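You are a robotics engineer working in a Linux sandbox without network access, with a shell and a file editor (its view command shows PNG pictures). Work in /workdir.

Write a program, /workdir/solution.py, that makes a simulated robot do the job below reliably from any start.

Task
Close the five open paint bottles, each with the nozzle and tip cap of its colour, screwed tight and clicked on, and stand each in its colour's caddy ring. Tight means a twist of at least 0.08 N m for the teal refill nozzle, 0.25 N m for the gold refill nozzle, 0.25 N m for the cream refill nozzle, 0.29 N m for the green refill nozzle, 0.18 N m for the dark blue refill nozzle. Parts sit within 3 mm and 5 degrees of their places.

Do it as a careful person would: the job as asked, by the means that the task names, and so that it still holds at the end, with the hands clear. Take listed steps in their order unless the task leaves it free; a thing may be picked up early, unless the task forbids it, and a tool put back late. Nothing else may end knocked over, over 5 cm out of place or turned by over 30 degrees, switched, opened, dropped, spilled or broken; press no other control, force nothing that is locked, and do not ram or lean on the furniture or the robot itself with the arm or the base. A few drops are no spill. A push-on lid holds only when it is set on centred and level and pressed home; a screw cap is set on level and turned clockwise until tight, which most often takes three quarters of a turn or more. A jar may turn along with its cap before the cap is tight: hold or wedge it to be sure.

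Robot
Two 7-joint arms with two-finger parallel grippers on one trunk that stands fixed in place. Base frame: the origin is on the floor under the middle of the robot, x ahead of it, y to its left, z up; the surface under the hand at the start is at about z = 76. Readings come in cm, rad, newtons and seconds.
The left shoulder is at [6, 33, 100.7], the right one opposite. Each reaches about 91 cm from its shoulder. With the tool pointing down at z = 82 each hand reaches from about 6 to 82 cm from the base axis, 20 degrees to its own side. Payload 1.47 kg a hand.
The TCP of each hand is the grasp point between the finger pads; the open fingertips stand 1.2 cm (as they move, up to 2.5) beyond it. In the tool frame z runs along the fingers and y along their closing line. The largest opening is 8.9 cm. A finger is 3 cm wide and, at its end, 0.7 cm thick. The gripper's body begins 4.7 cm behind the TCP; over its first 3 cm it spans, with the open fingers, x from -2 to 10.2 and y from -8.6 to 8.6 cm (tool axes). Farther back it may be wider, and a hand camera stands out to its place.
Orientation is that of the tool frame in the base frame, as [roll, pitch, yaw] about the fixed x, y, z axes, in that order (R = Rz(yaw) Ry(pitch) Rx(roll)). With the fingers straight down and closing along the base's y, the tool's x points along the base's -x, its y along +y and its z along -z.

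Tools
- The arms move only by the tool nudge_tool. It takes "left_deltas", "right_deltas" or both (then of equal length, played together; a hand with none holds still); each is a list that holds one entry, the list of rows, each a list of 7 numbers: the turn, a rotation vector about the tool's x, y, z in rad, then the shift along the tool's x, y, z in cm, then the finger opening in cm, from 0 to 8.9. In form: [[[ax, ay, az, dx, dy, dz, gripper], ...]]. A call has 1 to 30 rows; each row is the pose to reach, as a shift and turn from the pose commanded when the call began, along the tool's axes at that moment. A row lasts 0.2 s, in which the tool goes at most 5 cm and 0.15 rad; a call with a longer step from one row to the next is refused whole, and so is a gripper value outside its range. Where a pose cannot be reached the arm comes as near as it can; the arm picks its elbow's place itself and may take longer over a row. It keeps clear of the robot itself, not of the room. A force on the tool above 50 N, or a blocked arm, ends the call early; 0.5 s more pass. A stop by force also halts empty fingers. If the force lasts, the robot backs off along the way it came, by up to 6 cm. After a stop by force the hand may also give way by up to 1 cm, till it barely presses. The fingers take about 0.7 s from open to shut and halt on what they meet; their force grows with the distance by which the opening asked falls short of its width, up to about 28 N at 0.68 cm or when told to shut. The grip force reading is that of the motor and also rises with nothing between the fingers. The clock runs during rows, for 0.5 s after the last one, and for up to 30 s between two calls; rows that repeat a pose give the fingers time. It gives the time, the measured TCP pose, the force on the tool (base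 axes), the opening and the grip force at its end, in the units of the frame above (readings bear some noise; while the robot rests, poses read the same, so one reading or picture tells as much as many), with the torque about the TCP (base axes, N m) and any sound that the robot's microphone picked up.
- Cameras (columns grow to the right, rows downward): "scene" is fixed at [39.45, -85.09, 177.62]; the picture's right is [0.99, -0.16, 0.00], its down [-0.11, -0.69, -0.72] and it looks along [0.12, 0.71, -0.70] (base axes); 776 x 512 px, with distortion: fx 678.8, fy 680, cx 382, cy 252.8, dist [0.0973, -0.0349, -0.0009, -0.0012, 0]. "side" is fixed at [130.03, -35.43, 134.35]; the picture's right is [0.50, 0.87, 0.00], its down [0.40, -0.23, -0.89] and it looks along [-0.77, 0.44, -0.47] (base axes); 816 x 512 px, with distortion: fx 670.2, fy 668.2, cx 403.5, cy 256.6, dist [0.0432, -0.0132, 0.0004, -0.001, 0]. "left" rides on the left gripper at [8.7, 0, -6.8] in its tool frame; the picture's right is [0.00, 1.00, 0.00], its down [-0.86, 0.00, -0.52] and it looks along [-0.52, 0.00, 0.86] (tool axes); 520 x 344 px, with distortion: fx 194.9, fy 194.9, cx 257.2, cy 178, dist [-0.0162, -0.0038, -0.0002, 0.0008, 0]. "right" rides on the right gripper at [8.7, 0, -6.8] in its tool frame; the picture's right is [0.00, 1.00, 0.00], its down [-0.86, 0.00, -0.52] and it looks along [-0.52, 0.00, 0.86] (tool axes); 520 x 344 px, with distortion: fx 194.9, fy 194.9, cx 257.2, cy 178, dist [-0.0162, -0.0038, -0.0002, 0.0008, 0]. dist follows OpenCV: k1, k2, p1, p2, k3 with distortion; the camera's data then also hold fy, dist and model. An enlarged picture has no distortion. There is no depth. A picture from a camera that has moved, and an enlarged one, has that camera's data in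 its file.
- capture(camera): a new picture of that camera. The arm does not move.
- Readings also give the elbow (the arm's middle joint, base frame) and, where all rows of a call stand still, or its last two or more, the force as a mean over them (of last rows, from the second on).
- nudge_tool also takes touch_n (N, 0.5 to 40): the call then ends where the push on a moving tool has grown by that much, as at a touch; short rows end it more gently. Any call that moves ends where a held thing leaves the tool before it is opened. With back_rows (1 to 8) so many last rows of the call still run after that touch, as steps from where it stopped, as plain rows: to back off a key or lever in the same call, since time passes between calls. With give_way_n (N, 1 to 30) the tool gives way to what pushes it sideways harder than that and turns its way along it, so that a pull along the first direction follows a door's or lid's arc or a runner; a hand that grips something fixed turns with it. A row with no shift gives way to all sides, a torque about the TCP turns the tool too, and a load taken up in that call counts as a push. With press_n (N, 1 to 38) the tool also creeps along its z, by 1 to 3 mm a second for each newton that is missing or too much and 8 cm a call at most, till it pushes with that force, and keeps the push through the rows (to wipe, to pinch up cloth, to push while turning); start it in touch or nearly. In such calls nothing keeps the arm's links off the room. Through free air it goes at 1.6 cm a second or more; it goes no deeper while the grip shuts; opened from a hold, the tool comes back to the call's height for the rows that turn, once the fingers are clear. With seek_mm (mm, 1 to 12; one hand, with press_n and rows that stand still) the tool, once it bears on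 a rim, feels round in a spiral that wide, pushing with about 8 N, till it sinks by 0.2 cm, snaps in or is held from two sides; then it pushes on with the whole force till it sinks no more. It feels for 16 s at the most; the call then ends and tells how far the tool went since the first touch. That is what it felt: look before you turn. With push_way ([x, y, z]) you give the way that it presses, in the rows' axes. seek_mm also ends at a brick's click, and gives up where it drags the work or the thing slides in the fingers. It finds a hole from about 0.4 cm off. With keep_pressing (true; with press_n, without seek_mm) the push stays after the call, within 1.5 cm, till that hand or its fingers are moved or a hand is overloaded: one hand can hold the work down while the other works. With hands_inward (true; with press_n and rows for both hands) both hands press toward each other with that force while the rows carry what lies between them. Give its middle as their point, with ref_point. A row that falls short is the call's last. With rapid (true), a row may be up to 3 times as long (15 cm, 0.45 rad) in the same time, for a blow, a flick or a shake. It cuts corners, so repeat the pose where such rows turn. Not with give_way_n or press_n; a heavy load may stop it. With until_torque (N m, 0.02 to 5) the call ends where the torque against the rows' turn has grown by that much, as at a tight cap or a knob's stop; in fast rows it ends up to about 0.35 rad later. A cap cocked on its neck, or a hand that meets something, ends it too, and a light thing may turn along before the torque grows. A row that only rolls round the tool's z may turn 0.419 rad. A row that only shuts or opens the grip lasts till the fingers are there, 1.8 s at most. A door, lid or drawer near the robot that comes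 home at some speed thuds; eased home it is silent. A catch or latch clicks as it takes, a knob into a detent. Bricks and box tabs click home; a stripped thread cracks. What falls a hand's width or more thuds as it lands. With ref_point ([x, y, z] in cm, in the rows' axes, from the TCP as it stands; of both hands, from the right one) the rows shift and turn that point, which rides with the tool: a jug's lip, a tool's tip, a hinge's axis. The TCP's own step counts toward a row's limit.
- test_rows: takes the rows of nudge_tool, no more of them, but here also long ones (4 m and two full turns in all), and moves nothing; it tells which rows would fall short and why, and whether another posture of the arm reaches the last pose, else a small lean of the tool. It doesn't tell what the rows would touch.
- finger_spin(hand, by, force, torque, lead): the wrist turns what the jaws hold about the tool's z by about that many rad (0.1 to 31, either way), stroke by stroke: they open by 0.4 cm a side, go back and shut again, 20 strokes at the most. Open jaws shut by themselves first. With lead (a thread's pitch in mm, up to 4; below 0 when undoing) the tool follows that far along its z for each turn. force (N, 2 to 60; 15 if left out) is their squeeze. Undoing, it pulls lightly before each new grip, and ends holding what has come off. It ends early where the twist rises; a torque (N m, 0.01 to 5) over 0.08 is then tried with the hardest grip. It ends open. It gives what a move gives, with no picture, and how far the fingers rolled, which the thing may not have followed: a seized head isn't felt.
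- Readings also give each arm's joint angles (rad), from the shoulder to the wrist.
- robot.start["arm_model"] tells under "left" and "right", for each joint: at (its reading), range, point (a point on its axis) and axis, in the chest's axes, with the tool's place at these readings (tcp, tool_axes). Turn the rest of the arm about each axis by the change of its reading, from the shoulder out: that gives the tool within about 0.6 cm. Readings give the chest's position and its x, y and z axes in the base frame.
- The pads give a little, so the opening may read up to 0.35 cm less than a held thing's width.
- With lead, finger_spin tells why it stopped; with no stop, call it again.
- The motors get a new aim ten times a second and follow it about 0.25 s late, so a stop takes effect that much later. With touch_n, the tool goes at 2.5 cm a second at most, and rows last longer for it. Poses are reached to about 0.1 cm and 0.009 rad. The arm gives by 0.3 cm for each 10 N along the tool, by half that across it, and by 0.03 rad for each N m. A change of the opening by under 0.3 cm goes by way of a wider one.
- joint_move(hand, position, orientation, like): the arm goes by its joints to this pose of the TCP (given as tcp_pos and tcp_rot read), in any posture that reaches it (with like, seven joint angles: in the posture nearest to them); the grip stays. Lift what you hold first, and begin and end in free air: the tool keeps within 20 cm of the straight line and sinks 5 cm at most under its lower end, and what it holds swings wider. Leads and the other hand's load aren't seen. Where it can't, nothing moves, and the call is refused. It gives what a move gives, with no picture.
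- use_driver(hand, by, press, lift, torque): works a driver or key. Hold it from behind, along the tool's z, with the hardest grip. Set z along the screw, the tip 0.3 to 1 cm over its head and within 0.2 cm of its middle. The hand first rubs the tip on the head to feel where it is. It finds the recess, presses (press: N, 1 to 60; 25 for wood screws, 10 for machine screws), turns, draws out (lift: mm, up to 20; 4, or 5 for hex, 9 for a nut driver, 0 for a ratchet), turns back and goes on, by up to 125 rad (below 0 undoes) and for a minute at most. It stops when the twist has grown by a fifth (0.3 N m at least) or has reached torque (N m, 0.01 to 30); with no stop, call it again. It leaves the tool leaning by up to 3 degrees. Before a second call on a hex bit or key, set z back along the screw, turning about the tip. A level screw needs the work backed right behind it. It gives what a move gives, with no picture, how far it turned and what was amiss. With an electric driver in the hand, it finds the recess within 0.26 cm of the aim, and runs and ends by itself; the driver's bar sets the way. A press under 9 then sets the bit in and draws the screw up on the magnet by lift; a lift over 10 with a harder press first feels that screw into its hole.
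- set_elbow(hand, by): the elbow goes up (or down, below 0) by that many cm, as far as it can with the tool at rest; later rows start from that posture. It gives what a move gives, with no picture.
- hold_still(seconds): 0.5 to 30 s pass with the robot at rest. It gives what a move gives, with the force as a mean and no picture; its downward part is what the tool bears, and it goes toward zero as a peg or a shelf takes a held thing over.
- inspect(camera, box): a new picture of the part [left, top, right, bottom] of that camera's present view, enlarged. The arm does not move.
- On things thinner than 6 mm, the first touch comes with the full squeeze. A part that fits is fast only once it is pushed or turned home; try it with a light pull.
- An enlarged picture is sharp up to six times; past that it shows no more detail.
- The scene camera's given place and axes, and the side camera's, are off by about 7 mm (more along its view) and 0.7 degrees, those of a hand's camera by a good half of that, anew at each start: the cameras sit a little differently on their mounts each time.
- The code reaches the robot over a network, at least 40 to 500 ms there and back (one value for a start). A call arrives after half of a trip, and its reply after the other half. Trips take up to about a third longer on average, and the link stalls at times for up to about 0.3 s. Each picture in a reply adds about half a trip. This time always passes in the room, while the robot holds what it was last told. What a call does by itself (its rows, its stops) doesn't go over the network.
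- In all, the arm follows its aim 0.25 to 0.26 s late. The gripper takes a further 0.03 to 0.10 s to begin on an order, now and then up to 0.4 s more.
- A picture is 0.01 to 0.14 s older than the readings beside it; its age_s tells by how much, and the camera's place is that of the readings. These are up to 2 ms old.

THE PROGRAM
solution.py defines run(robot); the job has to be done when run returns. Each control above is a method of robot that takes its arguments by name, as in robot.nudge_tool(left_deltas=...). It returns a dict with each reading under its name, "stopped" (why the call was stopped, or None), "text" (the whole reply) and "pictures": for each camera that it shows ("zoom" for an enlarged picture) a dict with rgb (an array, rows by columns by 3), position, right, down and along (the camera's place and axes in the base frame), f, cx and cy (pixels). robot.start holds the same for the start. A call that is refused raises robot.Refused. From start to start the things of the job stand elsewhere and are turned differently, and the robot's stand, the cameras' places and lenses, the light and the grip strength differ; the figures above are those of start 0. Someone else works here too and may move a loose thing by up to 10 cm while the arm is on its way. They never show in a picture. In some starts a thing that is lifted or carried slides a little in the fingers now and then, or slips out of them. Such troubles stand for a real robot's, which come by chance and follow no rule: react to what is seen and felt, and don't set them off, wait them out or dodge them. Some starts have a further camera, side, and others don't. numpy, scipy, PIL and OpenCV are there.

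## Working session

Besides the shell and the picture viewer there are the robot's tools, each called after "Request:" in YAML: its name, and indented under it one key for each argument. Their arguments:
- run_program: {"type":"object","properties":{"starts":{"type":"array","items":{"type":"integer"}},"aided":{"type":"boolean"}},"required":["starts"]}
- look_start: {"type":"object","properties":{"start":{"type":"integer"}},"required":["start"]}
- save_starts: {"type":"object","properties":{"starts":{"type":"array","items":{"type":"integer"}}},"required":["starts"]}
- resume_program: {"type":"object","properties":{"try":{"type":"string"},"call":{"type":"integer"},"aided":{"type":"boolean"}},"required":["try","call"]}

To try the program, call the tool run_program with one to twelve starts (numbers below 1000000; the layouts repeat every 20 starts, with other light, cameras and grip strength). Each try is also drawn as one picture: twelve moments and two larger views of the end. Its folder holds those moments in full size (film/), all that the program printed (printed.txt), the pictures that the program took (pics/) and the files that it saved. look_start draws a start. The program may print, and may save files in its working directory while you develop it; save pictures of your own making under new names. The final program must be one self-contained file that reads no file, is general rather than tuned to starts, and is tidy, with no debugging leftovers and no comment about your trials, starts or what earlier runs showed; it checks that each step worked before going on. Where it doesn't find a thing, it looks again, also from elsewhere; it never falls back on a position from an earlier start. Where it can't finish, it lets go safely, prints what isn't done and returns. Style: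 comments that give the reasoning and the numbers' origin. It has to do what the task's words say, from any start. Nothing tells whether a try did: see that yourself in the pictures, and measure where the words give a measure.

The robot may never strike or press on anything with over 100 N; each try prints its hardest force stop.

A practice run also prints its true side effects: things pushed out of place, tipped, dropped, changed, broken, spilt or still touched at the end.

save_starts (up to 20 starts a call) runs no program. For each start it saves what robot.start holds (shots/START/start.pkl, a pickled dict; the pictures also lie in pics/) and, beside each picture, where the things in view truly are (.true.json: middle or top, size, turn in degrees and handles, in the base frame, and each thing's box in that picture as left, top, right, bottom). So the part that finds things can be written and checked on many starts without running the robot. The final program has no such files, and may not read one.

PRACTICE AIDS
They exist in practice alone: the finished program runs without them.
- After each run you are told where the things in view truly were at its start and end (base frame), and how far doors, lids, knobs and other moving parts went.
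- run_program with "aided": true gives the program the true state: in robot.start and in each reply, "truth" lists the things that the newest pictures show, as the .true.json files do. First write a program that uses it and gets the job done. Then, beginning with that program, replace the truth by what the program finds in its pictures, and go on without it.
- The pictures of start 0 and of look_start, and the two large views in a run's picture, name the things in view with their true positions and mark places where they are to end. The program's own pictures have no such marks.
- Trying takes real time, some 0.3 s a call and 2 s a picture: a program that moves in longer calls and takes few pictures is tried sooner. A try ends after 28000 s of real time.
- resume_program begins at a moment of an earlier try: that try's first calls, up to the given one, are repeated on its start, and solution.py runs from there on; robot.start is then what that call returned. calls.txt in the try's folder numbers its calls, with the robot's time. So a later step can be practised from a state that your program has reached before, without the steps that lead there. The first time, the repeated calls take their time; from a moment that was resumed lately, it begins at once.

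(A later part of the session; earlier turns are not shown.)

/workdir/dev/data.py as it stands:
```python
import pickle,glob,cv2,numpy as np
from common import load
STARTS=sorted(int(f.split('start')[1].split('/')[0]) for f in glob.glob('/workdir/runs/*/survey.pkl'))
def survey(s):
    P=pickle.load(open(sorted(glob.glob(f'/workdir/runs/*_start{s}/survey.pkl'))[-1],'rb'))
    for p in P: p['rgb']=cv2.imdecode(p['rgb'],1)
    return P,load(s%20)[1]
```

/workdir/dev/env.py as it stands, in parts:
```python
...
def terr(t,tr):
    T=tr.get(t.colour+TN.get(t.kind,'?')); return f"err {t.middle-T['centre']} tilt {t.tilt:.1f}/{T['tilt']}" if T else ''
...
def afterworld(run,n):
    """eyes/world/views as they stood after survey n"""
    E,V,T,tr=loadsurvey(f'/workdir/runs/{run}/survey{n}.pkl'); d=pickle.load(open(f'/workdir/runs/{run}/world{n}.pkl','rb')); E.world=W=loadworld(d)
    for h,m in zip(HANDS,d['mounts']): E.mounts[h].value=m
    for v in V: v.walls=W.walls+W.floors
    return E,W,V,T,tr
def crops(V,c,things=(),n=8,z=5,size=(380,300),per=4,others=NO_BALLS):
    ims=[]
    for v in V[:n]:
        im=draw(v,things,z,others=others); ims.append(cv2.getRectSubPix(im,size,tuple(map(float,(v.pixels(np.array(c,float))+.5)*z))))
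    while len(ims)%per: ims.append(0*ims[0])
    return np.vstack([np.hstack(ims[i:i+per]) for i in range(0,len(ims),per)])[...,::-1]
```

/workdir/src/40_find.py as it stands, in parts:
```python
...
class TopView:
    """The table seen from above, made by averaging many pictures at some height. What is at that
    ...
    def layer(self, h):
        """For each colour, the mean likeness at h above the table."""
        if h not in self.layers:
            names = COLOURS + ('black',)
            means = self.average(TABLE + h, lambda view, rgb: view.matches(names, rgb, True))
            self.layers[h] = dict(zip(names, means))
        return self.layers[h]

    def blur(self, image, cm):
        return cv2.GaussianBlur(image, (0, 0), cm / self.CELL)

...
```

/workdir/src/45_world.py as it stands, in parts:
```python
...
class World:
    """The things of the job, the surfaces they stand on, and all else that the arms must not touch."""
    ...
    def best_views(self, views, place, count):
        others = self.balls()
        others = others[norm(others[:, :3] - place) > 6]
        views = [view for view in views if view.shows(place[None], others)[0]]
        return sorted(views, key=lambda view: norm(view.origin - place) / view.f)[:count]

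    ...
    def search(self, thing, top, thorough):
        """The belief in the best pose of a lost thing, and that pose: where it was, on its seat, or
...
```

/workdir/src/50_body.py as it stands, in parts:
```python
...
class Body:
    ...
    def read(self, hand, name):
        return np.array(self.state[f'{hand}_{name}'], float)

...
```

```bash
cd /workdir; ls dev; cat dev/env.py dev/state.py; grep -l "survey" dev/*.py; sed -n 1,60p src/40_find.py
```

```text
build.py
cand
cands.py
common.py
data.py
dbg.py
drops.py
drops2.py
drops3.py
e2.py
e3.py
e4.py
env.py
exp_base.py
final_v1.py
kin0.py
lg.sh
low.py
mock.py
mock2.py
mt.py
ortho.py
pic.py
s1.py
state.py
sub.py
t_cand.py
t_find.py
t_hyp.py
t_loc.py
t_noise.py
t_rate.py
tile.py
tq.py
tr.sh
unused.py
worlds
x_noise.py
x_plans.py
x_walls.py
import sys,glob,time; sys.path.insert(0,'/workdir/dev')
from data import *; from tile import tile
for _f in sorted(glob.glob('/workdir/src/*.py')): exec(compile(open(_f).read(),_f,'exec'))
np.set_printoptions(precision=2,suppress=True,linewidth=170)
COL=['teal','gold','cream','green','dark blue']
TN={'bottle':' refill bottle','nozzle':' refill nozzle','cap':' tip cap'}
def mkviews(s,zoom=True):
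    P,tr=survey(s); st=load(s%20)[0]; arms={h:Arm(st,h) for h in HANDS}; mounts={h:PoseError([.4,.4,.6],.007) for h in HANDS}; V=[]; ST={}; WL=[]
    for p in P:
        if zoom is not None and p['zoom']!=zoom: continue
        r=p['state']; tools={h:(np.array(r[h+'_tcp_pos']),Rotation.from_euler('xyz',r[h+'_tcp_rot']).as_matrix()) for h in HANDS}
        body=np.concatenate([np.r_[carried(gripper_balls(r[h+'_finger_gap']),*tools[h]),arm_balls(arms[h],r[h+'_joint angles'])] for h in HANDS])
        V.append(View(p,p['hand'],8.9,mounts[p['hand']],ST.setdefault(tuple(p['position']),PoseError([.06]*3,.0012)),tools,body,[],WL)); V[-1].zoom=p['zoom']
    return V,mounts,tr
def draw(view,things,z=3,crop=None,others=np.zeros((0,4)),balls=False):
    im=cv2.resize(view.rgb,None,fx=z,fy=z,interpolation=cv2.INTER_CUBIC); eye=view.camera()[0]
    if balls:
        for b in view.body:
            d=(b[:3]-eye)@view.camera()[1][:,2]
            if d>b[3]+.5:
                uv=(view.pixels(b[:3])+.5)*z
                if np.abs(uv).max()<5000: cv2.circle(im,tuple(np.int32(uv).tolist()),int(b[3]*view.f/d*z),(0,255,255),1)
    for t in things:
        t=view.place(t)[0]; X,a,b=t.contour(eye); ok=view.shows(X+.05*a,others)
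        for x,o,bb in zip((view.pixels(X)+.5)*z,ok,b):
            if np.abs(x).max()<5000: cv2.circle(im,tuple(np.int32(x).tolist()),1,((255,0,255) if bb else (255,0,0)) if o else (0,0,255),-1)
    if crop:
        t=view.place(things[0])[0]; c=(view.pixels(t.middle)+.5)*z
        im=cv2.getRectSubPix(im,(crop,crop),tuple(map(float,c)))
    return im
def truething(tr,c,k):
    t=tr[c+TN[k]]; return Thing(k,c,np.array(t['centre'])-UP*SHAPES[k].height/2),t['tilt']
def unplain(o):
    if isinstance(o,list): return [unplain(a) for a in o]
    if isinstance(o,dict) and '_c' in o:
        c=globals()[o['_c']]; x=c.__new__(c); x.__dict__.update({k:unplain(v) for k,v in o.items() if k!='_c'})
        if c is Thing: x.shape=SHAPES[x.kind]
        if c is View: x.gap=getattr(x,'gap',8.9); x.rgb=cv2.imdecode(x.rgb,1); x.pads=getattr(x,'pads',[])
        if c is Box: x.doubt=getattr(x,'doubt',.25)
        return x
    return o
def share(views):
    """restore the sharing of mounts and stances"""
    M={};S={}
    for v in views: v.mount=M.setdefault(v.hand,v.mount); v.stance=S.setdefault(tuple(v.origin),v.stance)
    return M
def loadworld(d):
    if isinstance(d,str): d=pickle.load(open(d,'rb'))
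    W=World(); W.things={k:unplain(t) for k,t in d['things'].items()}; W.lost={W.things[k] for k in d['lost']}
    W.clutter=None if d['clutter'] is None else np.float32(d['clutter'])
    for k in ('mat','strip','base','board','pegs','samples'): setattr(W,k,unplain(d.get(k)))
    return W
def loadsurvey(f):
    d=pickle.load(open(f,'rb')); V=unplain(d['views']); T=unplain(d['triples']); E=Eyes.__new__(Eyes); E.world=loadworld(d['world']); E.mounts=share(V+sum(T,[])); return E,V,T,d['truth']
def terr(t,tr):
    T=tr.get(t.colour+TN.get(t.kind,'?')); return f"err {t.middle-T['centre']} tilt {t.tilt:.1f}/{T['tilt']}" if T else ''
def loadmeasure(f):
    d=pickle.load(open(f,'rb')); d['views']=unplain(d['views']); share(d['views']); d['things']=unplain(d['things']); d['after']=unplain(d['after']); return d
def afterworld(run,n):
    """eyes/world/views as they stood after survey n"""
    E,V,T,tr=loadsurvey(f'/workdir/runs/{run}/survey{n}.pkl'); d=pickle.load(open(f'/workdir/runs/{run}/world{n}.pkl','rb')); E.world=W=loadworld(d)
    for h,m in zip(HANDS,d['mounts']): E.mounts[h].value=m
    for v in V: v.walls=W.walls+W.floors
    return E,W,V,T,tr
def crops(V,c,things=(),n=8,z=5,size=(380,300),per=4,others=NO_BALLS):
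    ims=[]
    for v in V[:n]:
        im=draw(v,things,z,others=others); ims.append(cv2.getRectSubPix(im,size,tuple(map(float,(v.pixels(np.array(c,float))+.5)*z))))
    while len(ims)%per: ims.append(0*ims[0])
    return np.vstack([np.hstack(ims[i:i+per]) for i in range(0,len(ims),per)])[...,::-1]
# exec: rebuild a Job (mock robot) at measure M of a run
exec(open('/workdir/dev/mock.py').read().split("if __name__")[0])
import re
def state(run,M):
    d=loadmeasure(f'/workdir/runs/{run}/m/{M:03d}.pkl'); n=d['n']
    ws=sorted(int(re.search(r'world(\d+)',f)[1]) for f in glob.glob(f'/workdir/runs/{run}/world*.pkl')); w=max(x for x in ws if x<=n)
    W=loadworld(f'/workdir/runs/{run}/world{w}.pkl'); layout=int(run.split('start')[1])%20
    for k in range(1,M+1):
        e=pickle.load(open(f'/workdir/runs/{run}/m/{k:03d}.pkl','rb'))
        if e['n']<w: continue
        for t in unplain(e['after']):
            if (t.kind,t.colour) in W.things:
                o=W.things[t.kind,t.colour]; o.foot,o.axis,o.hand,o.parts=t.foot,t.axis,t.hand,t.parts; o.gripped=t.copy()
                for kind in t.parts:
                    if kind!=t.kind: W.things.pop((kind,t.colour),None)
    m=Mock(layout); job=m.job=Job(m); job.world=job.eyes.world=job.planner.world=W; job.surveys=1
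    L=open(f'/workdir/runs/{run}/log.txt').read().split('\n'); v=d['views'][0]
    for h in HANDS:
        last=[l for l in L if re.match(r'\s*#(\d+) t\d+ \w+ '+h[0],l) and int(re.match(r'\s*#(\d+)',l)[1])<=n][-1]
        q7=float(re.search(r'q7 (\S+)',last)[1]); m.gap[h]=float(re.search(r' g (\S+)',last)[1])
        arm=m.arms[h]; rng=np.random.default_rng(0); q=rng.uniform(arm.range[:,0]*.6,arm.range[:,1]*.6,(3000,7)); q[:,3]=np.abs(q[:,3]); q[:,6]=q7
        p,R=v.tools[h]
        for _ in range(40): q,e=arm._step(q,p,R)
        c=np.where(e<.003,10*np.abs(q[:,6]-q7)+.1*arm.strain(q),99); m.q[h]=q[c.argmin()]
    job.body.state=m.reply(); job.body.commanded={h:job.body.pose(h) for h in HANDS}
    for t in W.things.values():
        if t.hand: job.body.load[t.hand]=t
    return m,job
dev/cands.py
dev/data.py
dev/dbg.py
dev/env.py
dev/final_v1.py
dev/mock.py
dev/mock2.py
dev/s1.py
dev/state.py
dev/t_loc.py
dev/x_walls.py
# ---------------------------------------------------------------- finding things


class TopView:
    """The table seen from above, made by averaging many pictures at some height. What is at that
    height comes out sharp and strong; what is higher or lower is smeared out by the parallax."""
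    CELL = .3

    def __init__(self, views):
        self.views, self.layers = views, {}
        self.x, self.y = np.arange(22, 96, self.CELL), np.arange(-69, 72, self.CELL)

    def grid(self, z):
        return np.stack(np.broadcast_arrays(self.x[:, None], self.y, z), -1)

    def average(self, z, measure):
        """The mean over the views of measure(view, rgb), which gives a stack of images."""
        X, total = self.grid(z), 0
        count = np.zeros(X.shape[:2], np.float32)
        for view in self.views:
            coarse = X[::4, ::4]
            seen = view.shows(coarse.reshape(-1, 3)).reshape(coarse.shape[:2])
            if seen.any():
                rows, columns = (np.flatnonzero(seen.any(k)) * 4 for k in (1, 0))
                part = np.s_[rows[0]:rows[-1] + 1, columns[0]:columns[-1] + 1]
                uv = view.pixels(X[part])
                seen = np.kron(seen, np.ones((4, 4), bool))[part] & ((uv > 0) & (uv < view.size - 1)).all(-1)
                images = np.array(measure(view, view.sample(uv)))
                total = np.zeros((len(images),) + count.shape, np.float32) if np.isscalar(total) else total
                total[(..., *part)] += seen * images
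                count[part] += seen
        return total / (count + .3)

    def layer(self, h):
        """For each colour, the mean likeness at h above the table."""
        if h not in self.layers:
            names = COLOURS + ('black',)
            means = self.average(TABLE + h, lambda view, rgb: view.matches(names, rgb, True))
            self.layers[h] = dict(zip(names, means))
        return self.layers[h]

    def blur(self, image, cm):
        return cv2.GaussianBlur(image, (0, 0), cm / self.CELL)

    def guesses(self, kind, colour, allowed):
        """Where the middle of such a thing might be, the likeliest places first."""
        # The layers are at the heights of the parts, standing and lying; a thing is a blob of its own size.
        if kind == 'bottle':
            low, mid, high = (self.layer(h)[colour] for h in (2.6, 5.1, 9))
            maps, inner, outer = [(low + mid + high) / 3, low - high], 1.8, 6
        elif kind == 'nozzle':
            maps = [np.sqrt(self.blur(self.layer(h)[colour], .7) * self.blur(self.layer(h)['black'], .7))
                    for h in (1.8, 1.)]
            # A nozzle that lies in the shade may show nothing but its black collar.
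            maps, inner, outer = maps + [.3 * self.layer(1.)['black']], .4, 2.5
        else:
            maps, inner, outer = [self.layer(h)[colour] for h in (1.8, 1., 3.3)], .3, 1.2
        score = np.max([self.blur(image, inner) - self.blur(image, outer) for image in maps], 0)
        top = np.argwhere((score == ndimage.maximum_filter(score, int(5 * inner / self.CELL))) & (score > .02))
        top = top[np.argsort(-score[tuple(top.T)])][:300]
```

```bash
cd /workdir; export OMP_NUM_THREADS=1 OPENBLAS_NUM_THREADS=1; cat > /tmp/t1.py <<'E'
exec(open('/workdir/dev/env.py').read())
E,W,V,T,tr=afterworld('020_start516',82)
b=W.things['bottle','cream']; print(b.foot,b.axis,terr(b,tr), tr['cream refill bottle'])
W.lost.add(b); b.foot=np.zeros(3)
top=TopView(V)
_ref=World.refine
def ref(self,thing,guess,views):
    r=_ref(self,thing,guess,views); print('  refine',guess.middle,'tilt %.0f'%guess.tilt,'->','%.2f'%r[0],terr(r[1],tr)); return r
World.refine=ref
for th in (False,True):
    print('thorough',th); bel,p=W.search(b,top,th); print(bel,terr(p,tr))
E
python /tmp/t1.py; sed -n 1,252p src/30_vision.py | grep -n "def fit" -A70
```

```text
[64.85 40.61 78.05] [0.77 0.63 0.01] err [ 2.65  3.26 -4.47] tilt 89.3/17 {'name': 'cream refill bottle', 'centre': [66.9, 41.2, 82.6], 'size': [4.4, 4.4, 12.2], 'yaw': -116.0, 'tilt': 17, 'foot_top_z': [75.9, 89.3], 'n': 82}
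thorough False
  refine [58.03  9.95 84.08] tilt 0 -> 0.05 err [ -8.87 -31.28   1.48] tilt 0.0/17
  refine [71.8  46.8  82.08] tilt 0 -> 0.00 err [ 4.9   5.6  -0.52] tilt 0.0/17
  refine [59.03  9.42 84.08] tilt 0 -> 0.08 err [ -7.95 -32.08   1.45] tilt 0.0/17
  refine [ 21.91 -68.59  82.07] tilt 0 -> 0.09 err [ -45.15 -110.09   -0.52] tilt 0.0/17
  refine [ 22.32 -62.27  82.08] tilt 0 -> 0.06 err [ -44.07 -103.57   -0.52] tilt 0.0/17
0.08674880818219853 err [ -45.15 -110.09   -0.52] tilt 0.0/17
thorough True
  refine [58.03  9.95 84.08] tilt 0 -> 0.05 err [ -8.87 -31.28   1.48] tilt 0.0/17
  refine [71.8  46.8  82.08] tilt 0 -> 0.00 err [ 4.9   5.6  -0.52] tilt 0.0/17
  refine [71.8  46.8  78.14] tilt 90 -> 0.18 err [ 5.92  5.35 -3.57] tilt 70.5/17
  refine [71.8  46.8  78.14] tilt 90 -> 0.90 err [ 2.45  3.16 -4.45] tilt 89.5/17
  refine [60.38  9.87 80.16] tilt 90 -> 0.27 err [ -6.54 -31.14  -2.43] tilt 89.6/17
  refine [59.91  8.57 80.15] tilt 89 -> 0.27 err [ -6.92 -32.81  -0.97] tilt 102.0/17
  refine [58.68  9.97 80.13] tilt 90 -> 0.15 err [ -8.59 -30.67  -2.55] tilt 92.7/17
  refine [ 21.68 -69.95  78.14] tilt 90 -> 0.14 err [ -45.36 -111.45   -4.46] tilt 90.6/17
  refine [ 21.91 -68.59  82.07] tilt 0 -> 0.09 err [ -45.15 -110.09   -0.52] tilt 0.0/17
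  refine [ 21.65 -69.63  78.14] tilt 89 -> 0.14 err [ -45.37 -111.46   -4.46] tilt 90.6/17
  refine [ 22.61 -62.76  78.13] tilt 89 -> 0.09 err [ -44.38 -104.9    -4.48] tilt 88.8/17
  refine [ 23.57 -62.31  78.14] tilt 90 -> 0.06 err [ -41.42 -104.45   -4.47] tilt 90.3/17
  refine [ 22.84 -61.2   78.13] tilt 89 -> 0.09 err [ -44.17 -101.51   -4.47] tilt 88.7/17
  refine [ 39.41 -22.61  79.69] tilt 91 -> 0.17 err [-27.46 -63.84  -2.94] tilt 90.7/17
  refine [ 39.38 -22.24  78.96] tilt 89 -> 0.13 err [-27.42 -62.09  -2.97] tilt 90.6/17
  refine [ 39.44 -21.26  79.68] tilt 89 -> 0.12 err [-27.5  -61.17  -2.95] tilt 89.4/17
  refine [ 27.04 -43.27  78.11] tilt 90 -> 0.09 err [-40.02 -83.36  -4.55] tilt 90.1/17
  refine [ 27.17 -44.43  78.1 ] tilt 89 -> 0.11 err [-39.76 -86.43  -4.49] tilt 88.5/17
  refine [ 25.97 -44.44  78.14] tilt 89 -> 0.10 err [-39.83 -84.35  -4.49] tilt 89.8/17
  refine [38.52 -8.11 79.72] tilt 91 -> 0.14 err [-27.45 -49.8   -3.05] tilt 92.0/17
  refine [37.46 -7.47 79.73] tilt 91 -> 0.00 err [-29.37 -49.01  -3.4 ] tilt 111.8/17
  refine [38.67 -5.97 79.74] tilt 89 -> 0.20 err [-28.74 -46.34  -2.94] tilt 91.7/17
  refine [23.38 42.86 78.13] tilt 90 -> 0.07 err [-44.35   2.74  -4.45] tilt 90.8/17
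  refine [22.47 42.25 78.14] tilt 90 -> 0.05 err [-44.54   0.78  -4.46] tilt 90.1/17
  refine [22.33 41.88 78.14] tilt 90 -> 0.05 err [-44.55   0.8   -4.46] tilt 90.1/17
  refine [54.85 -3.3  78.93] tilt 91 -> 0.04 err [-12.75 -44.47  -2.49] tilt 90.9/17
  refine [54.81 -3.63 80.14] tilt 90 -> 0.06 err [-12.49 -44.77  -2.5 ] tilt 91.2/17
  refine [55.7  -3.21 82.87] tilt 0 -> 0.03 err [-10.42 -44.4    1.45] tilt 0.0/17
  refine [25.05 32.71 78.12] tilt 91 -> 0.03 err [-41.46  -7.75  -4.49] tilt 91.2/17
  refine [24.81 32.65 78.09] tilt 92 -> 0.06 err [-42.03  -8.41  -4.5 ] tilt 91.7/17
  refine [22.31 31.95 78.14] tilt 89 -> 0.06 err [-44.55  -9.43  -4.47] tilt 89.2/17
  refine [61.12 -3.44 84.08] tilt 0 -> 0.08 err [ -6.18 -44.51   1.72] tilt 7.7/17
  refine [60.82 -3.41 82.87] tilt 0 -> 0.04 err [ -6.97 -44.52   1.43] tilt 0.0/17
  refine [61.29 -3.64 80.11] tilt 91 -> 0.08 err [ -5.49 -44.9   -2.44] tilt 88.9/17
  refine [ 53.63 -69.24  78.13] tilt 90 -> 0.01 err [ -13.43 -110.64   -4.46] tilt 90.2/17
  refine [ 54.74 -67.92  78.14] tilt 90 -> 0.00 err [ -12.54 -109.8    -4.46] tilt 89.8/17
  refine [ 54.72 -69.92  78.13] tilt 90 -> 0.01 err [ -11.18 -112.52   -4.47] tilt 90.3/17
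  refine [48.52 65.68 78.11] tilt 93 -> 0.13 err [-18.31  24.4   -4.49] tilt 92.3/17
  refine [48.81 64.84 78.17] tilt 89 -> 0.26 err [-18.47  22.34  -3.09] tilt 80.2/17
  refine [48.59 65.57 78.13] tilt 92 -> 0.13 err [-18.6   23.87  -3.94] tilt 103.3/17
  refine [ 27.63 -19.98  78.15] tilt 90 -> 0.06 err [-40.43 -61.93  -4.5 ] tilt 91.6/17
  refine [ 27.29 -20.08  78.12] tilt 90 -> 0.03 err [-40.12 -62.11  -4.55] tilt 87.8/17
  refine [ 28.14 -19.47  78.13] tilt 90 -> 0.05 err [-38.89 -60.64  -4.45] tilt 90.9/17
0.904864745870742 err [ 2.45  3.16 -4.45] tilt 89.5/17
159:def fit(things, views, reach, doubt, others=NO_BALLS, errors=()):
160-    """Move things till their contours and the pictures agree (least squares, coarse to fine).
161-
162-    `reach` is how far off (cm) the contours may be at first. `doubt` holds the prior's standard
163-    deviations for the shift (cm) and the turn (rad), along the axes the things' poses are given in.
164-    `errors` lists camera pose errors to solve for as well.
165-    """
166-    errors = list(dict.fromkeys(errors))
167-    slot = {error: 6 * (len(things) + i) + np.arange(6) for i, error in enumerate(errors)}
168-    doubts = np.broadcast_to(doubt, (len(things), 6))
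169-    prior = 1 / np.concatenate([*doubts, *(error.doubt for error in errors)]) ** 2
170-    total = np.concatenate([0 * doubts.ravel(), *(error.value for error in errors)])
171-    for reach in (reach, reach / 2.5, reach / 6):
172-        rows = []
173-        for view in views:
174-            balls = [view.place(thing)[0].balls() for thing in things]
175-            for i, thing in enumerate(things):
176-                edges = Edges(thing, view, reach, np.concatenate([others, *balls[:i], *balls[i + 1:]]))
177-                if edges.count > 5:
178-                    slots = [slot[error] for error in (view.mount, view.stance) if error in slot]
179-                    rows.append((edges, np.concatenate([6 * i + np.arange(6), *slots]),
180-                                 np.hstack([edges.by_thing] + [edges.by_camera] * len(slots))))
181-        step, swell = np.zeros(len(prior)), np.zeros(len(rows))
182-        for width in reach * np.array([.6, .5, .4, .3, .2, .15]):
183-            H, g = np.diag(prior), -prior * total
184-            for k, (edges, index, J) in enumerate(rows):
185-                expected = J @ step[index]
186-                offset, trust = edges.nearest(expected + swell[k], width)
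187-                # Neighbouring edge points err together: 1.5 px each, and 0.4 mm for the outline itself.
188-                weight = trust / (1.5 ** 2 + (.04 * edges.scale) ** 2)
189-                # Blur and gloss swell or shrink a whole contour by a little; that says nothing of its pose.
190-                share = weight / (weight.sum() + 1 / (.3 + .02 * edges.scale) ** 2)
191-                swell[k] = share @ (offset - expected)
192-                weighted = (J - share @ J).T * weight
193-                H[np.ix_(index, index)] += weighted @ J
194-                g[index] += weighted @ offset
195-            step = np.linalg.solve(H, g)
196-        total += step
197-        for thing, change in zip(things, step.reshape(-1, 6)):
198-            middle, thing.axis = thing.middle + change[:3], rotation(change[3:]) @ thing.axis
199-            thing.foot = middle - thing.axis * thing.shape.height / 2
200-        for error, index in slot.items():
201-            error.value = total[index]
202-
203-
204-def tint(thing, view, edges, others):
205-    """0 to 1: how well a thing, given in the base frame, has its colour."""
206-    marks = thing.at(thing.shape.marks)
207-    # Gloss runs along the axis, so look to either side of it too.
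208-    aside = .35 * unit(np.cross(thing.axis, thing.foot - view.origin))
209-    marks = np.r_[marks, marks + aside, marks - aside]
210-    marks = marks[view.shows(marks, others)]
211-    if not len(marks) and thing.kind != 'nozzle':
212-        return .6
213-    own, doubtful = 0, 1
214-    if len(marks) and edges.black.mean() < .68:
215-        own = np.sort(view.matches([thing.colour], view.sample(view.pixels(marks)[None]), True), None)[-3:].mean()
216-        doubtful = ramp(view.grey[2] - np.median(edges.around), .3, .6)
217-    if thing.kind != 'nozzle' or not edges.black.any():
218-        return own
219-    # In the shade, or with only its collar in sight, a nozzle's colour is neither proved nor
220-    # disproved. It is then told from other dark things by a collar that is black all over.
221-    core = (thing.at([.3, .6])[:, None] + .8 * heading(TURNS[::2]) @ frame(thing.axis, aside).T).reshape(-1, 3)
222-    core = core[view.shows(core, others)]
223-    if len(core) < 6:
224-        return max(own, .3 * doubtful)
225-    brightest = np.percentile(tones(view.sample(view.pixels(core)[None]))[..., 2], 90)
226-    return max(own, .6 * doubtful * ramp(np.percentile(edges.around[edges.black], 25) - brightest, .1, .5))
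227-
228-
229-def rate(thing, views, fixed=NO_BALLS, beside=()):
```

```bash
cd /workdir; export OMP_NUM_THREADS=1 OPENBLAS_NUM_THREADS=1; sed -n 60,70p src/40_find.py; cat dev/t_loc.py; cat > /tmp/t2.py <<'E'
exec(open('/workdir/dev/env.py').read())
E,W,V,T,tr=afterworld('020_start516',82)
b=W.things['bottle','cream']
W.lost.add(b); b.foot=np.zeros(3)
top=TopView(V)
low, mid, high = (top.layer(h)['cream'] for h in (2.6, 5.1, 9))
sc=[top.blur(i,1.8)-top.blur(i,6) for i in ((low+mid+high)/3,low-high)]
ims=[np.clip(x*255,0,255) for x in (low,mid,high,sc[0]*2,sc[1]*2)]
ims=[cv2.cvtColor(np.uint8(i),cv2.COLOR_GRAY2BGR) for i in ims]
for i in ims: cv2.circle(i,(int((41.2+69)/.3),int((66.9-22)/.3)),7,(0,0,255),1)
ims=[i[60:,250:] for i in ims]
cv2.imwrite('/tmp/a.png',np.vstack([cv2.resize(np.hstack(ims),(1520,260)),crops(W.best_views(V,np.array([66.9,41.2,82.6]),4),[66.9,41.2,82.6],n=4,z=2)]))
E
python /tmp/t2.py
```

```text
        top = top[np.argsort(-score[tuple(top.T)])][:300]
        places = np.c_[self.x[top[:, 0]], self.y[top[:, 1]], np.full(len(top), TABLE + 1.5)]
        return places[allowed(places)]

    def rings(self):
        """The caddy's row of rings, at the place and direction where all five rims show best."""
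        # A rim has a radius of 2.55 cm and is 5.1 cm over the table.
        r = self.CELL * np.hypot(*np.mgrid[-15:16, -15:16])
        rim, round_it = np.abs(r - 2.55) < .25, np.abs(r - 3.7) < .5
        kernel = np.float32(rim / rim.sum() - .5 * round_it / round_it.sum())
        maps = [self.blur(cv2.filter2D(self.layer(5.1)[colour], -1, kernel), .3) for colour in COLOURS]
exec(open('/workdir/dev/env.py').read())
for f in sys.argv[1:]:
    E,V,T,tr=loadsurvey(f); t0=time.time(); E.locate(V,T,.5); W=E.world; print(f,'cpu %.0f'%(time.time()-t0))
    for kind in SEEN:
        print(' ',kind,end=': ')
        for t in W.things.values():
            if t.kind==kind:
                T_=tr.get(t.colour+TN.get(kind,'?'))
                print('LOST' if t in W.lost else '%.2f'%W.belief(t,W.best_views(V,t.middle,10),t)+(' (e%.2f%s)'%(norm(t.middle-T_['centre']),' t%.0f/%.0f'%(t.tilt,T_['tilt']) if t.tilt or T_['tilt'] else '') if T_ else ''),end='  ')
        print(flush=True)
```

View /tmp/a.png

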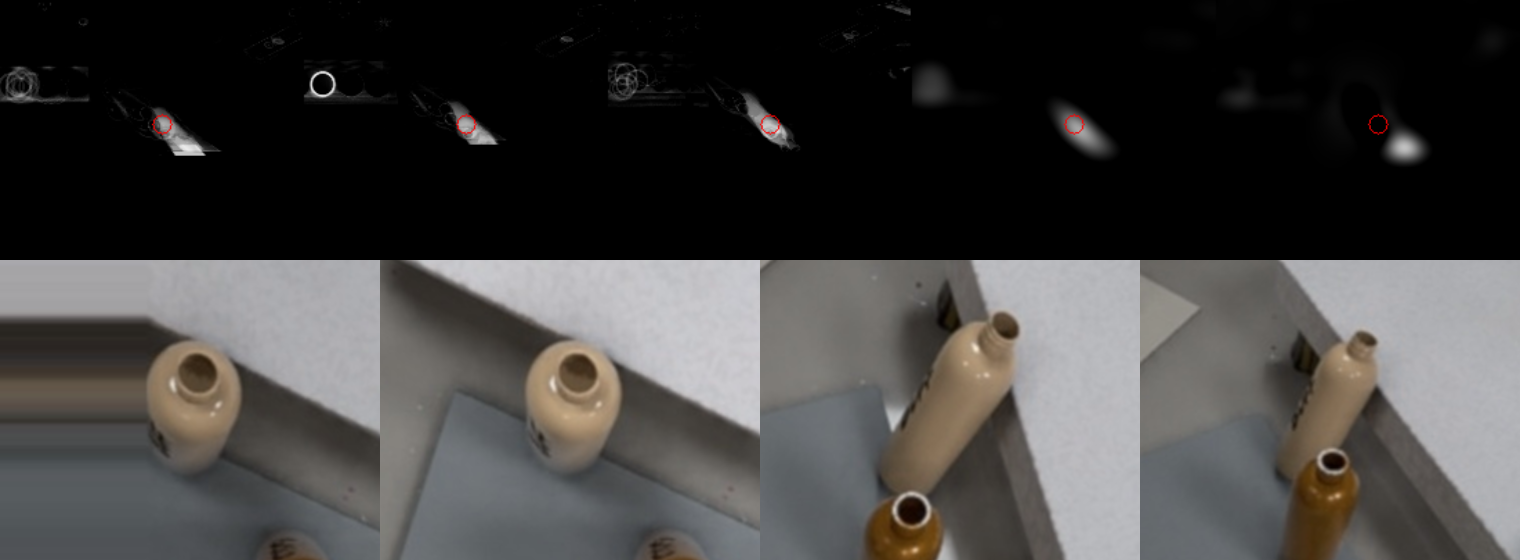

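```bash
cd /workdir; export OMP_NUM_THREADS=1 OPENBLAS_NUM_THREADS=1; cp -r src /tmp/src_v2; python - <<'E'
p='/workdir/src/40_find.py'; s=open(p).read()
old=s[s.index("        score = np.max([self.blur(image, inner)"):s.index("        places = np.c_[self.x[top[:, 0]]")]
new='''        score = np.array([self.blur(image, inner) - self.blur(image, outer) for image in maps])
        # The smear behind a standing bottle looks like a lying one, so neither may mask the other's peak.
        score, size = score if kind == 'bottle' else score.max(0, keepdims=True), int(5 * inner / self.CELL)
        top = np.argwhere((score == ndimage.maximum_filter(score, (1, size, size))) & (score > .02))
        top = top[np.argsort(-score[tuple(top.T)])][:300, 1:]
'''
open(p,'w').write(s.replace(old,new))
E
ls runs/01[456]_*/survey8?.pkl runs/020_*/survey8?.pkl runs/020_*/survey1[67]?.pkl | wc -l
ls runs/01[456]_*/survey8?.pkl runs/020_*/survey8?.pkl > /tmp/all.txt; split -n l/2 /tmp/all.txt /tmp/part_
(python dev/t_loc.py $(cat /tmp/part_aa) > /tmp/oa.txt 2>&1 &) ; timeout 560 python dev/t_loc.py $(cat /tmp/part_ab) > /tmp/ob.txt 2>&1; grep -h "^runs\|bottle" /tmp/oa.txt /tmp/ob.txt | paste - - | cut -c6-200
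```

```text
49
014_start201/survey83.pkl cpu 53	  bottle: 1.85 (e0.07)  3.01 (e0.11 t90/90)  2.05 (e0.15)  2.07 (e0.05)  1.73 (e0.07)  
014_start202/survey83.pkl cpu 95	  bottle: 1.74 (e0.20)  1.88 (e0.22)  2.21 (e0.26)  1.94 (e0.06)  2.09 (e0.24 t90/90)  
014_start203/survey82.pkl cpu 89	  bottle: 1.54 (e0.22)  1.93 (e0.53)  1.82 (e0.31)  1.94 (e0.20)  1.62 (e0.30)  
014_start204/survey84.pkl cpu 32	  bottle: 2.65 (e0.27)  2.08 (e0.38)  2.36 (e0.23 t11/11)  2.69 (e0.33)  1.70 (e0.14)  
014_start206/survey83.pkl cpu 58	  bottle: 1.76 (e0.10)  1.29 (e0.13)  2.06 (e0.17)  3.01 (e0.27 t89/90)  1.78 (e0.15)  
014_start209/survey83.pkl cpu 68	  bottle: 1.87 (e0.14)  1.65 (e0.28)  2.13 (e0.28)  2.50 (e0.25)  1.74 (e0.13)  
014_start210/survey83.pkl cpu 64	  bottle: 1.77 (e0.18)  1.34 (e0.22)  1.82 (e0.18)  1.80 (e0.13)  1.36 (e0.06)  
014_start212/survey84.pkl cpu 34	  bottle: 1.87 (e0.17)  1.59 (e0.19)  1.79 (e0.19)  1.84 (e0.24)  1.87 (e0.03)  
016_start400/survey84.pkl cpu 85	  bottle: 1.69 (e0.18)  2.28 (e0.24)  2.30 (e0.19)  1.77 (e0.13)  1.58 (e0.17)  
016_start401/survey83.pkl cpu 64	  bottle: 1.93 (e0.15)  3.04 (e0.27 t90/90)  2.04 (e0.15)  2.08 (e0.19)  1.75 (e0.19)  
016_start402/survey84.pkl cpu 70	  bottle: 1.97 (e0.17)  2.06 (e0.33)  2.29 (e0.31)  1.93 (e0.13)  2.43 (e0.23 t90/90)  
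016_start405/survey82.pkl cpu 54	  bottle: 1.85 (e0.16)  1.53 (e0.26)  1.50 (e0.22)  2.60 (e0.31)  1.72 (e0.13)  
016_start406/survey82.pkl cpu 36	  bottle: 1.65 (e0.13)  1.34 (e0.11)  1.93 (e0.20)  2.82 (e0.04 t90/90)  1.73 (e0.12)  
016_start409/survey84.pkl cpu 72	  bottle: 1.74 (e0.09)  1.59 (e0.18)  2.08 (e0.19)  2.57 (e0.14)  1.87 (e0.11)  
016_start411/survey84.pkl cpu 84	  bottle: 2.00 (e0.15)  1.79 (e0.20)  2.21 (e0.08)  2.20 (e0.14)  1.82 (e0.10)  
016_start413/survey83.pkl cpu 61	  bottle: 1.71 (e0.11)  1.66 (e0.16)  1.91 (e0.18)  2.04 (e0.09)  2.51 (e0.26 t90/90)  
```

```bash
cd /workdir; cat dev/x_plans.py | cut -c1-400; sed -n 1,156p src/10_kin.py | grep -n "def tool_axes" -A12; grep -n "def between" -A22 src/10_kin.py; grep -n "class Box" -A40 src/20_things.py | head -60; sleep 200; grep -h "^runs\|bottle" /tmp/oa.txt | paste - - | cut -c6-200 | tail -n +9
```

```text
_PLANS = {(69, 16, 45, 28): [('strip', 1, 0), ('base', -1, 30), ('flip', 0, 0)], (62, 6, 56, 41): [('strip', 1, 35), ('base', -1, 0), ('mat', -1, 0)], (73, 5, 57, 42): [('strip', -1, 10), ('mat', -1, 30), ('flip', 0, 0)], (70, -3, 63, 25): [('strip', 1, 20), ('base', -1, 10), ('strip', -1, 50)], (67, 17, 46, 38): [('strip', 1, 0), ('base', -1, 45), ('mat', -1, 15)]}
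54:def tool_axes(yaw, lean, roll=0.):
55-    """Tool leaning from straight down toward `yaw`; with no roll its camera is on that side."""
56-    yaw, lean, roll = (np.asarray(a, float)[..., None] for a in np.broadcast_arrays(yaw, lean, roll))
57-    return (rotation(UP * yaw) @ rotation([0, -1, 0] * lean) @ np.diag([1., -1, -1])
58-            @ rotation(UP * roll))
59-
60-
61-def frame(axis, side):
62-    """Axes whose z is `axis` and whose y is nearest to `side`."""
63-    x = unit(np.cross(side, axis))
64-    return np.stack([x, np.cross(axis, x), axis], -1)
65-
66-
67:def between(p0, R0, p1, R1, s, axis=UP, long=False):
68-    """Poses at the fractions s of a straight move; s becomes the last batch axis. `axis`, in the tool
69-    frame, swings the shortest way while the tool rolls about it, the long way round if asked."""
70-    s = np.asarray(s)[:, None]
71-    tilt = swing(apply(R0, axis), apply(R1, axis))
72-    roll = rotvec(inverse(tilt @ R0) @ R1) @ axis
73-    roll = (roll - 2 * np.pi * np.sign(roll) * long)[..., None, None]
74-    return (p0[..., None, :] + s * (p1 - p0)[..., None, :],
75-            rotation(s * rotvec(tilt)[..., None, :]) @ R0[..., None, :, :] @ rotation(s * roll * axis))
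76-
77-
78-class Arm:
79-    """Kinematics of one arm, from the model that the robot gives; works on batches."""
80-
81-    def __init__(self, start, hand):
82-        model = start['arm_model'][hand]
83-        chest, origin = np.array(start['chest axes']).T, np.array(start['chest position'])
84-        self.side = 1 if hand == 'left' else -1
85-        self.at, self.range = np.array(model['at']), np.array(model['range'])
86-        self.points = np.array(model['point']) @ chest.T + origin
87-        self.axes = unit(np.array(model['axis']) @ chest.T)
88-        self.tcp = chest @ model['tcp'] + origin
89-        self.tool = Rotation.from_matrix(chest @ np.array(model['tool_axes']).T).as_matrix()
162:class Box:
163-    """A box. Where it only has to hide things, it counts as smaller by `doubt` all round."""
164-
165-    def __init__(self, middle, axes, size, doubt):
166-        self.middle, self.axes, self.half, self.doubt = middle, axes, np.array(size) / 2, doubt
167-        self.top = middle[2] + self.half[2]
168-
169-    def distance(self, X):
170-        d = np.abs((X - self.middle) @ self.axes) - self.half
171-        return norm(np.maximum(d, 0)) + np.minimum(d.max(-1), 0)
172-
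173-    def inset(self, X):
174-        """How far inside the box's outline, seen from above, points are."""
175-        return (self.half[:2] - np.abs((X[..., :2] - self.middle[:2]) @ self.axes[:2, :2])).min(-1)
176-
177-    def hides(self, eye, X):
178-        start, rays = (eye - self.middle) @ self.axes, (X - eye) @ self.axes + 1e-9
179-        half = self.half - self.doubt
180-        one, two = (-half - start) / rays, (half - start) / rays
181-        return np.maximum(np.minimum(one, two).max(-1), 0) < np.minimum(np.maximum(one, two).min(-1), 1)
182-
183-
184-def upright_box(middle, yaw, length, width, bottom, top):
185-    return Box(np.r_[middle[:2], (bottom + top) / 2], rotation(UP * yaw), (length, width, top - bottom), .25)
186-
187-
188-def fingertip(gap):
189-    """How far the tips stand beyond the TCP: the fingers swing on links 5 cm long."""
190-    return -2.5 + np.sqrt(25 - (gap / 2 - 1) ** 2)
191-
192-
193-def gripper_balls(gap):
194-    """Spheres that cover the pads, links, body and camera, in the tool frame. The sizes are those of
195-    the robot's description, filled in from pictures of one hand taken by the other."""
196-    tip, y = fingertip(gap), gap / 2
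197-    pads = [(x, y + .35, tip - z, .36) for x in (-1.25, -.42, .42, 1.25) for z in (.35, 1.1, 1.9, 2.8, 3.7)]
198-    pads += [(x, y + w, tip - .05, .05) for x in (-1.55, 1.55) for w in (.05, .65)]
199-    pivot = np.array([0, y + 1, tip - 4.6])
200-    knuckle = np.array([0, np.interp(gap, [0, 2.5, 5.5, 8.9], [4.6, 5.8, 7., 8.]),
201-                        np.interp(gap, [0, 2.5, 5.5, 8.9], [-4.4, -4.9, -5.8, -7.2])])
202-    links = [(x, y + .8, tip - z, .58) for x in (-.3, .3) for z in (1.35, 2.3, 3.3)]
014_start214/survey84.pkl cpu 86	  bottle: 3.13 (e0.33 t90/90)  1.60 (e0.20)  2.25 (e0.31 t90/90)  2.27 (e0.17)  1.91 (e0.17)  
014_start215/survey83.pkl cpu 30	  bottle: 1.96 (e0.11)  2.32 (e0.12 t16/16)  1.96 (e0.07)  1.93 (e0.07)  2.83 (e0.12 t90/90)  
015_start301/survey83.pkl cpu 48	  bottle: 1.87 (e0.17)  2.93 (e0.35 t90/90)  2.04 (e0.21)  2.08 (e0.16)  1.69 (e0.19)  
015_start302/survey83.pkl cpu 57	  bottle: 1.83 (e0.10)  1.91 (e0.26)  2.38 (e0.19)  1.95 (e0.19)  2.59 (e0.16 t90/90)  
```

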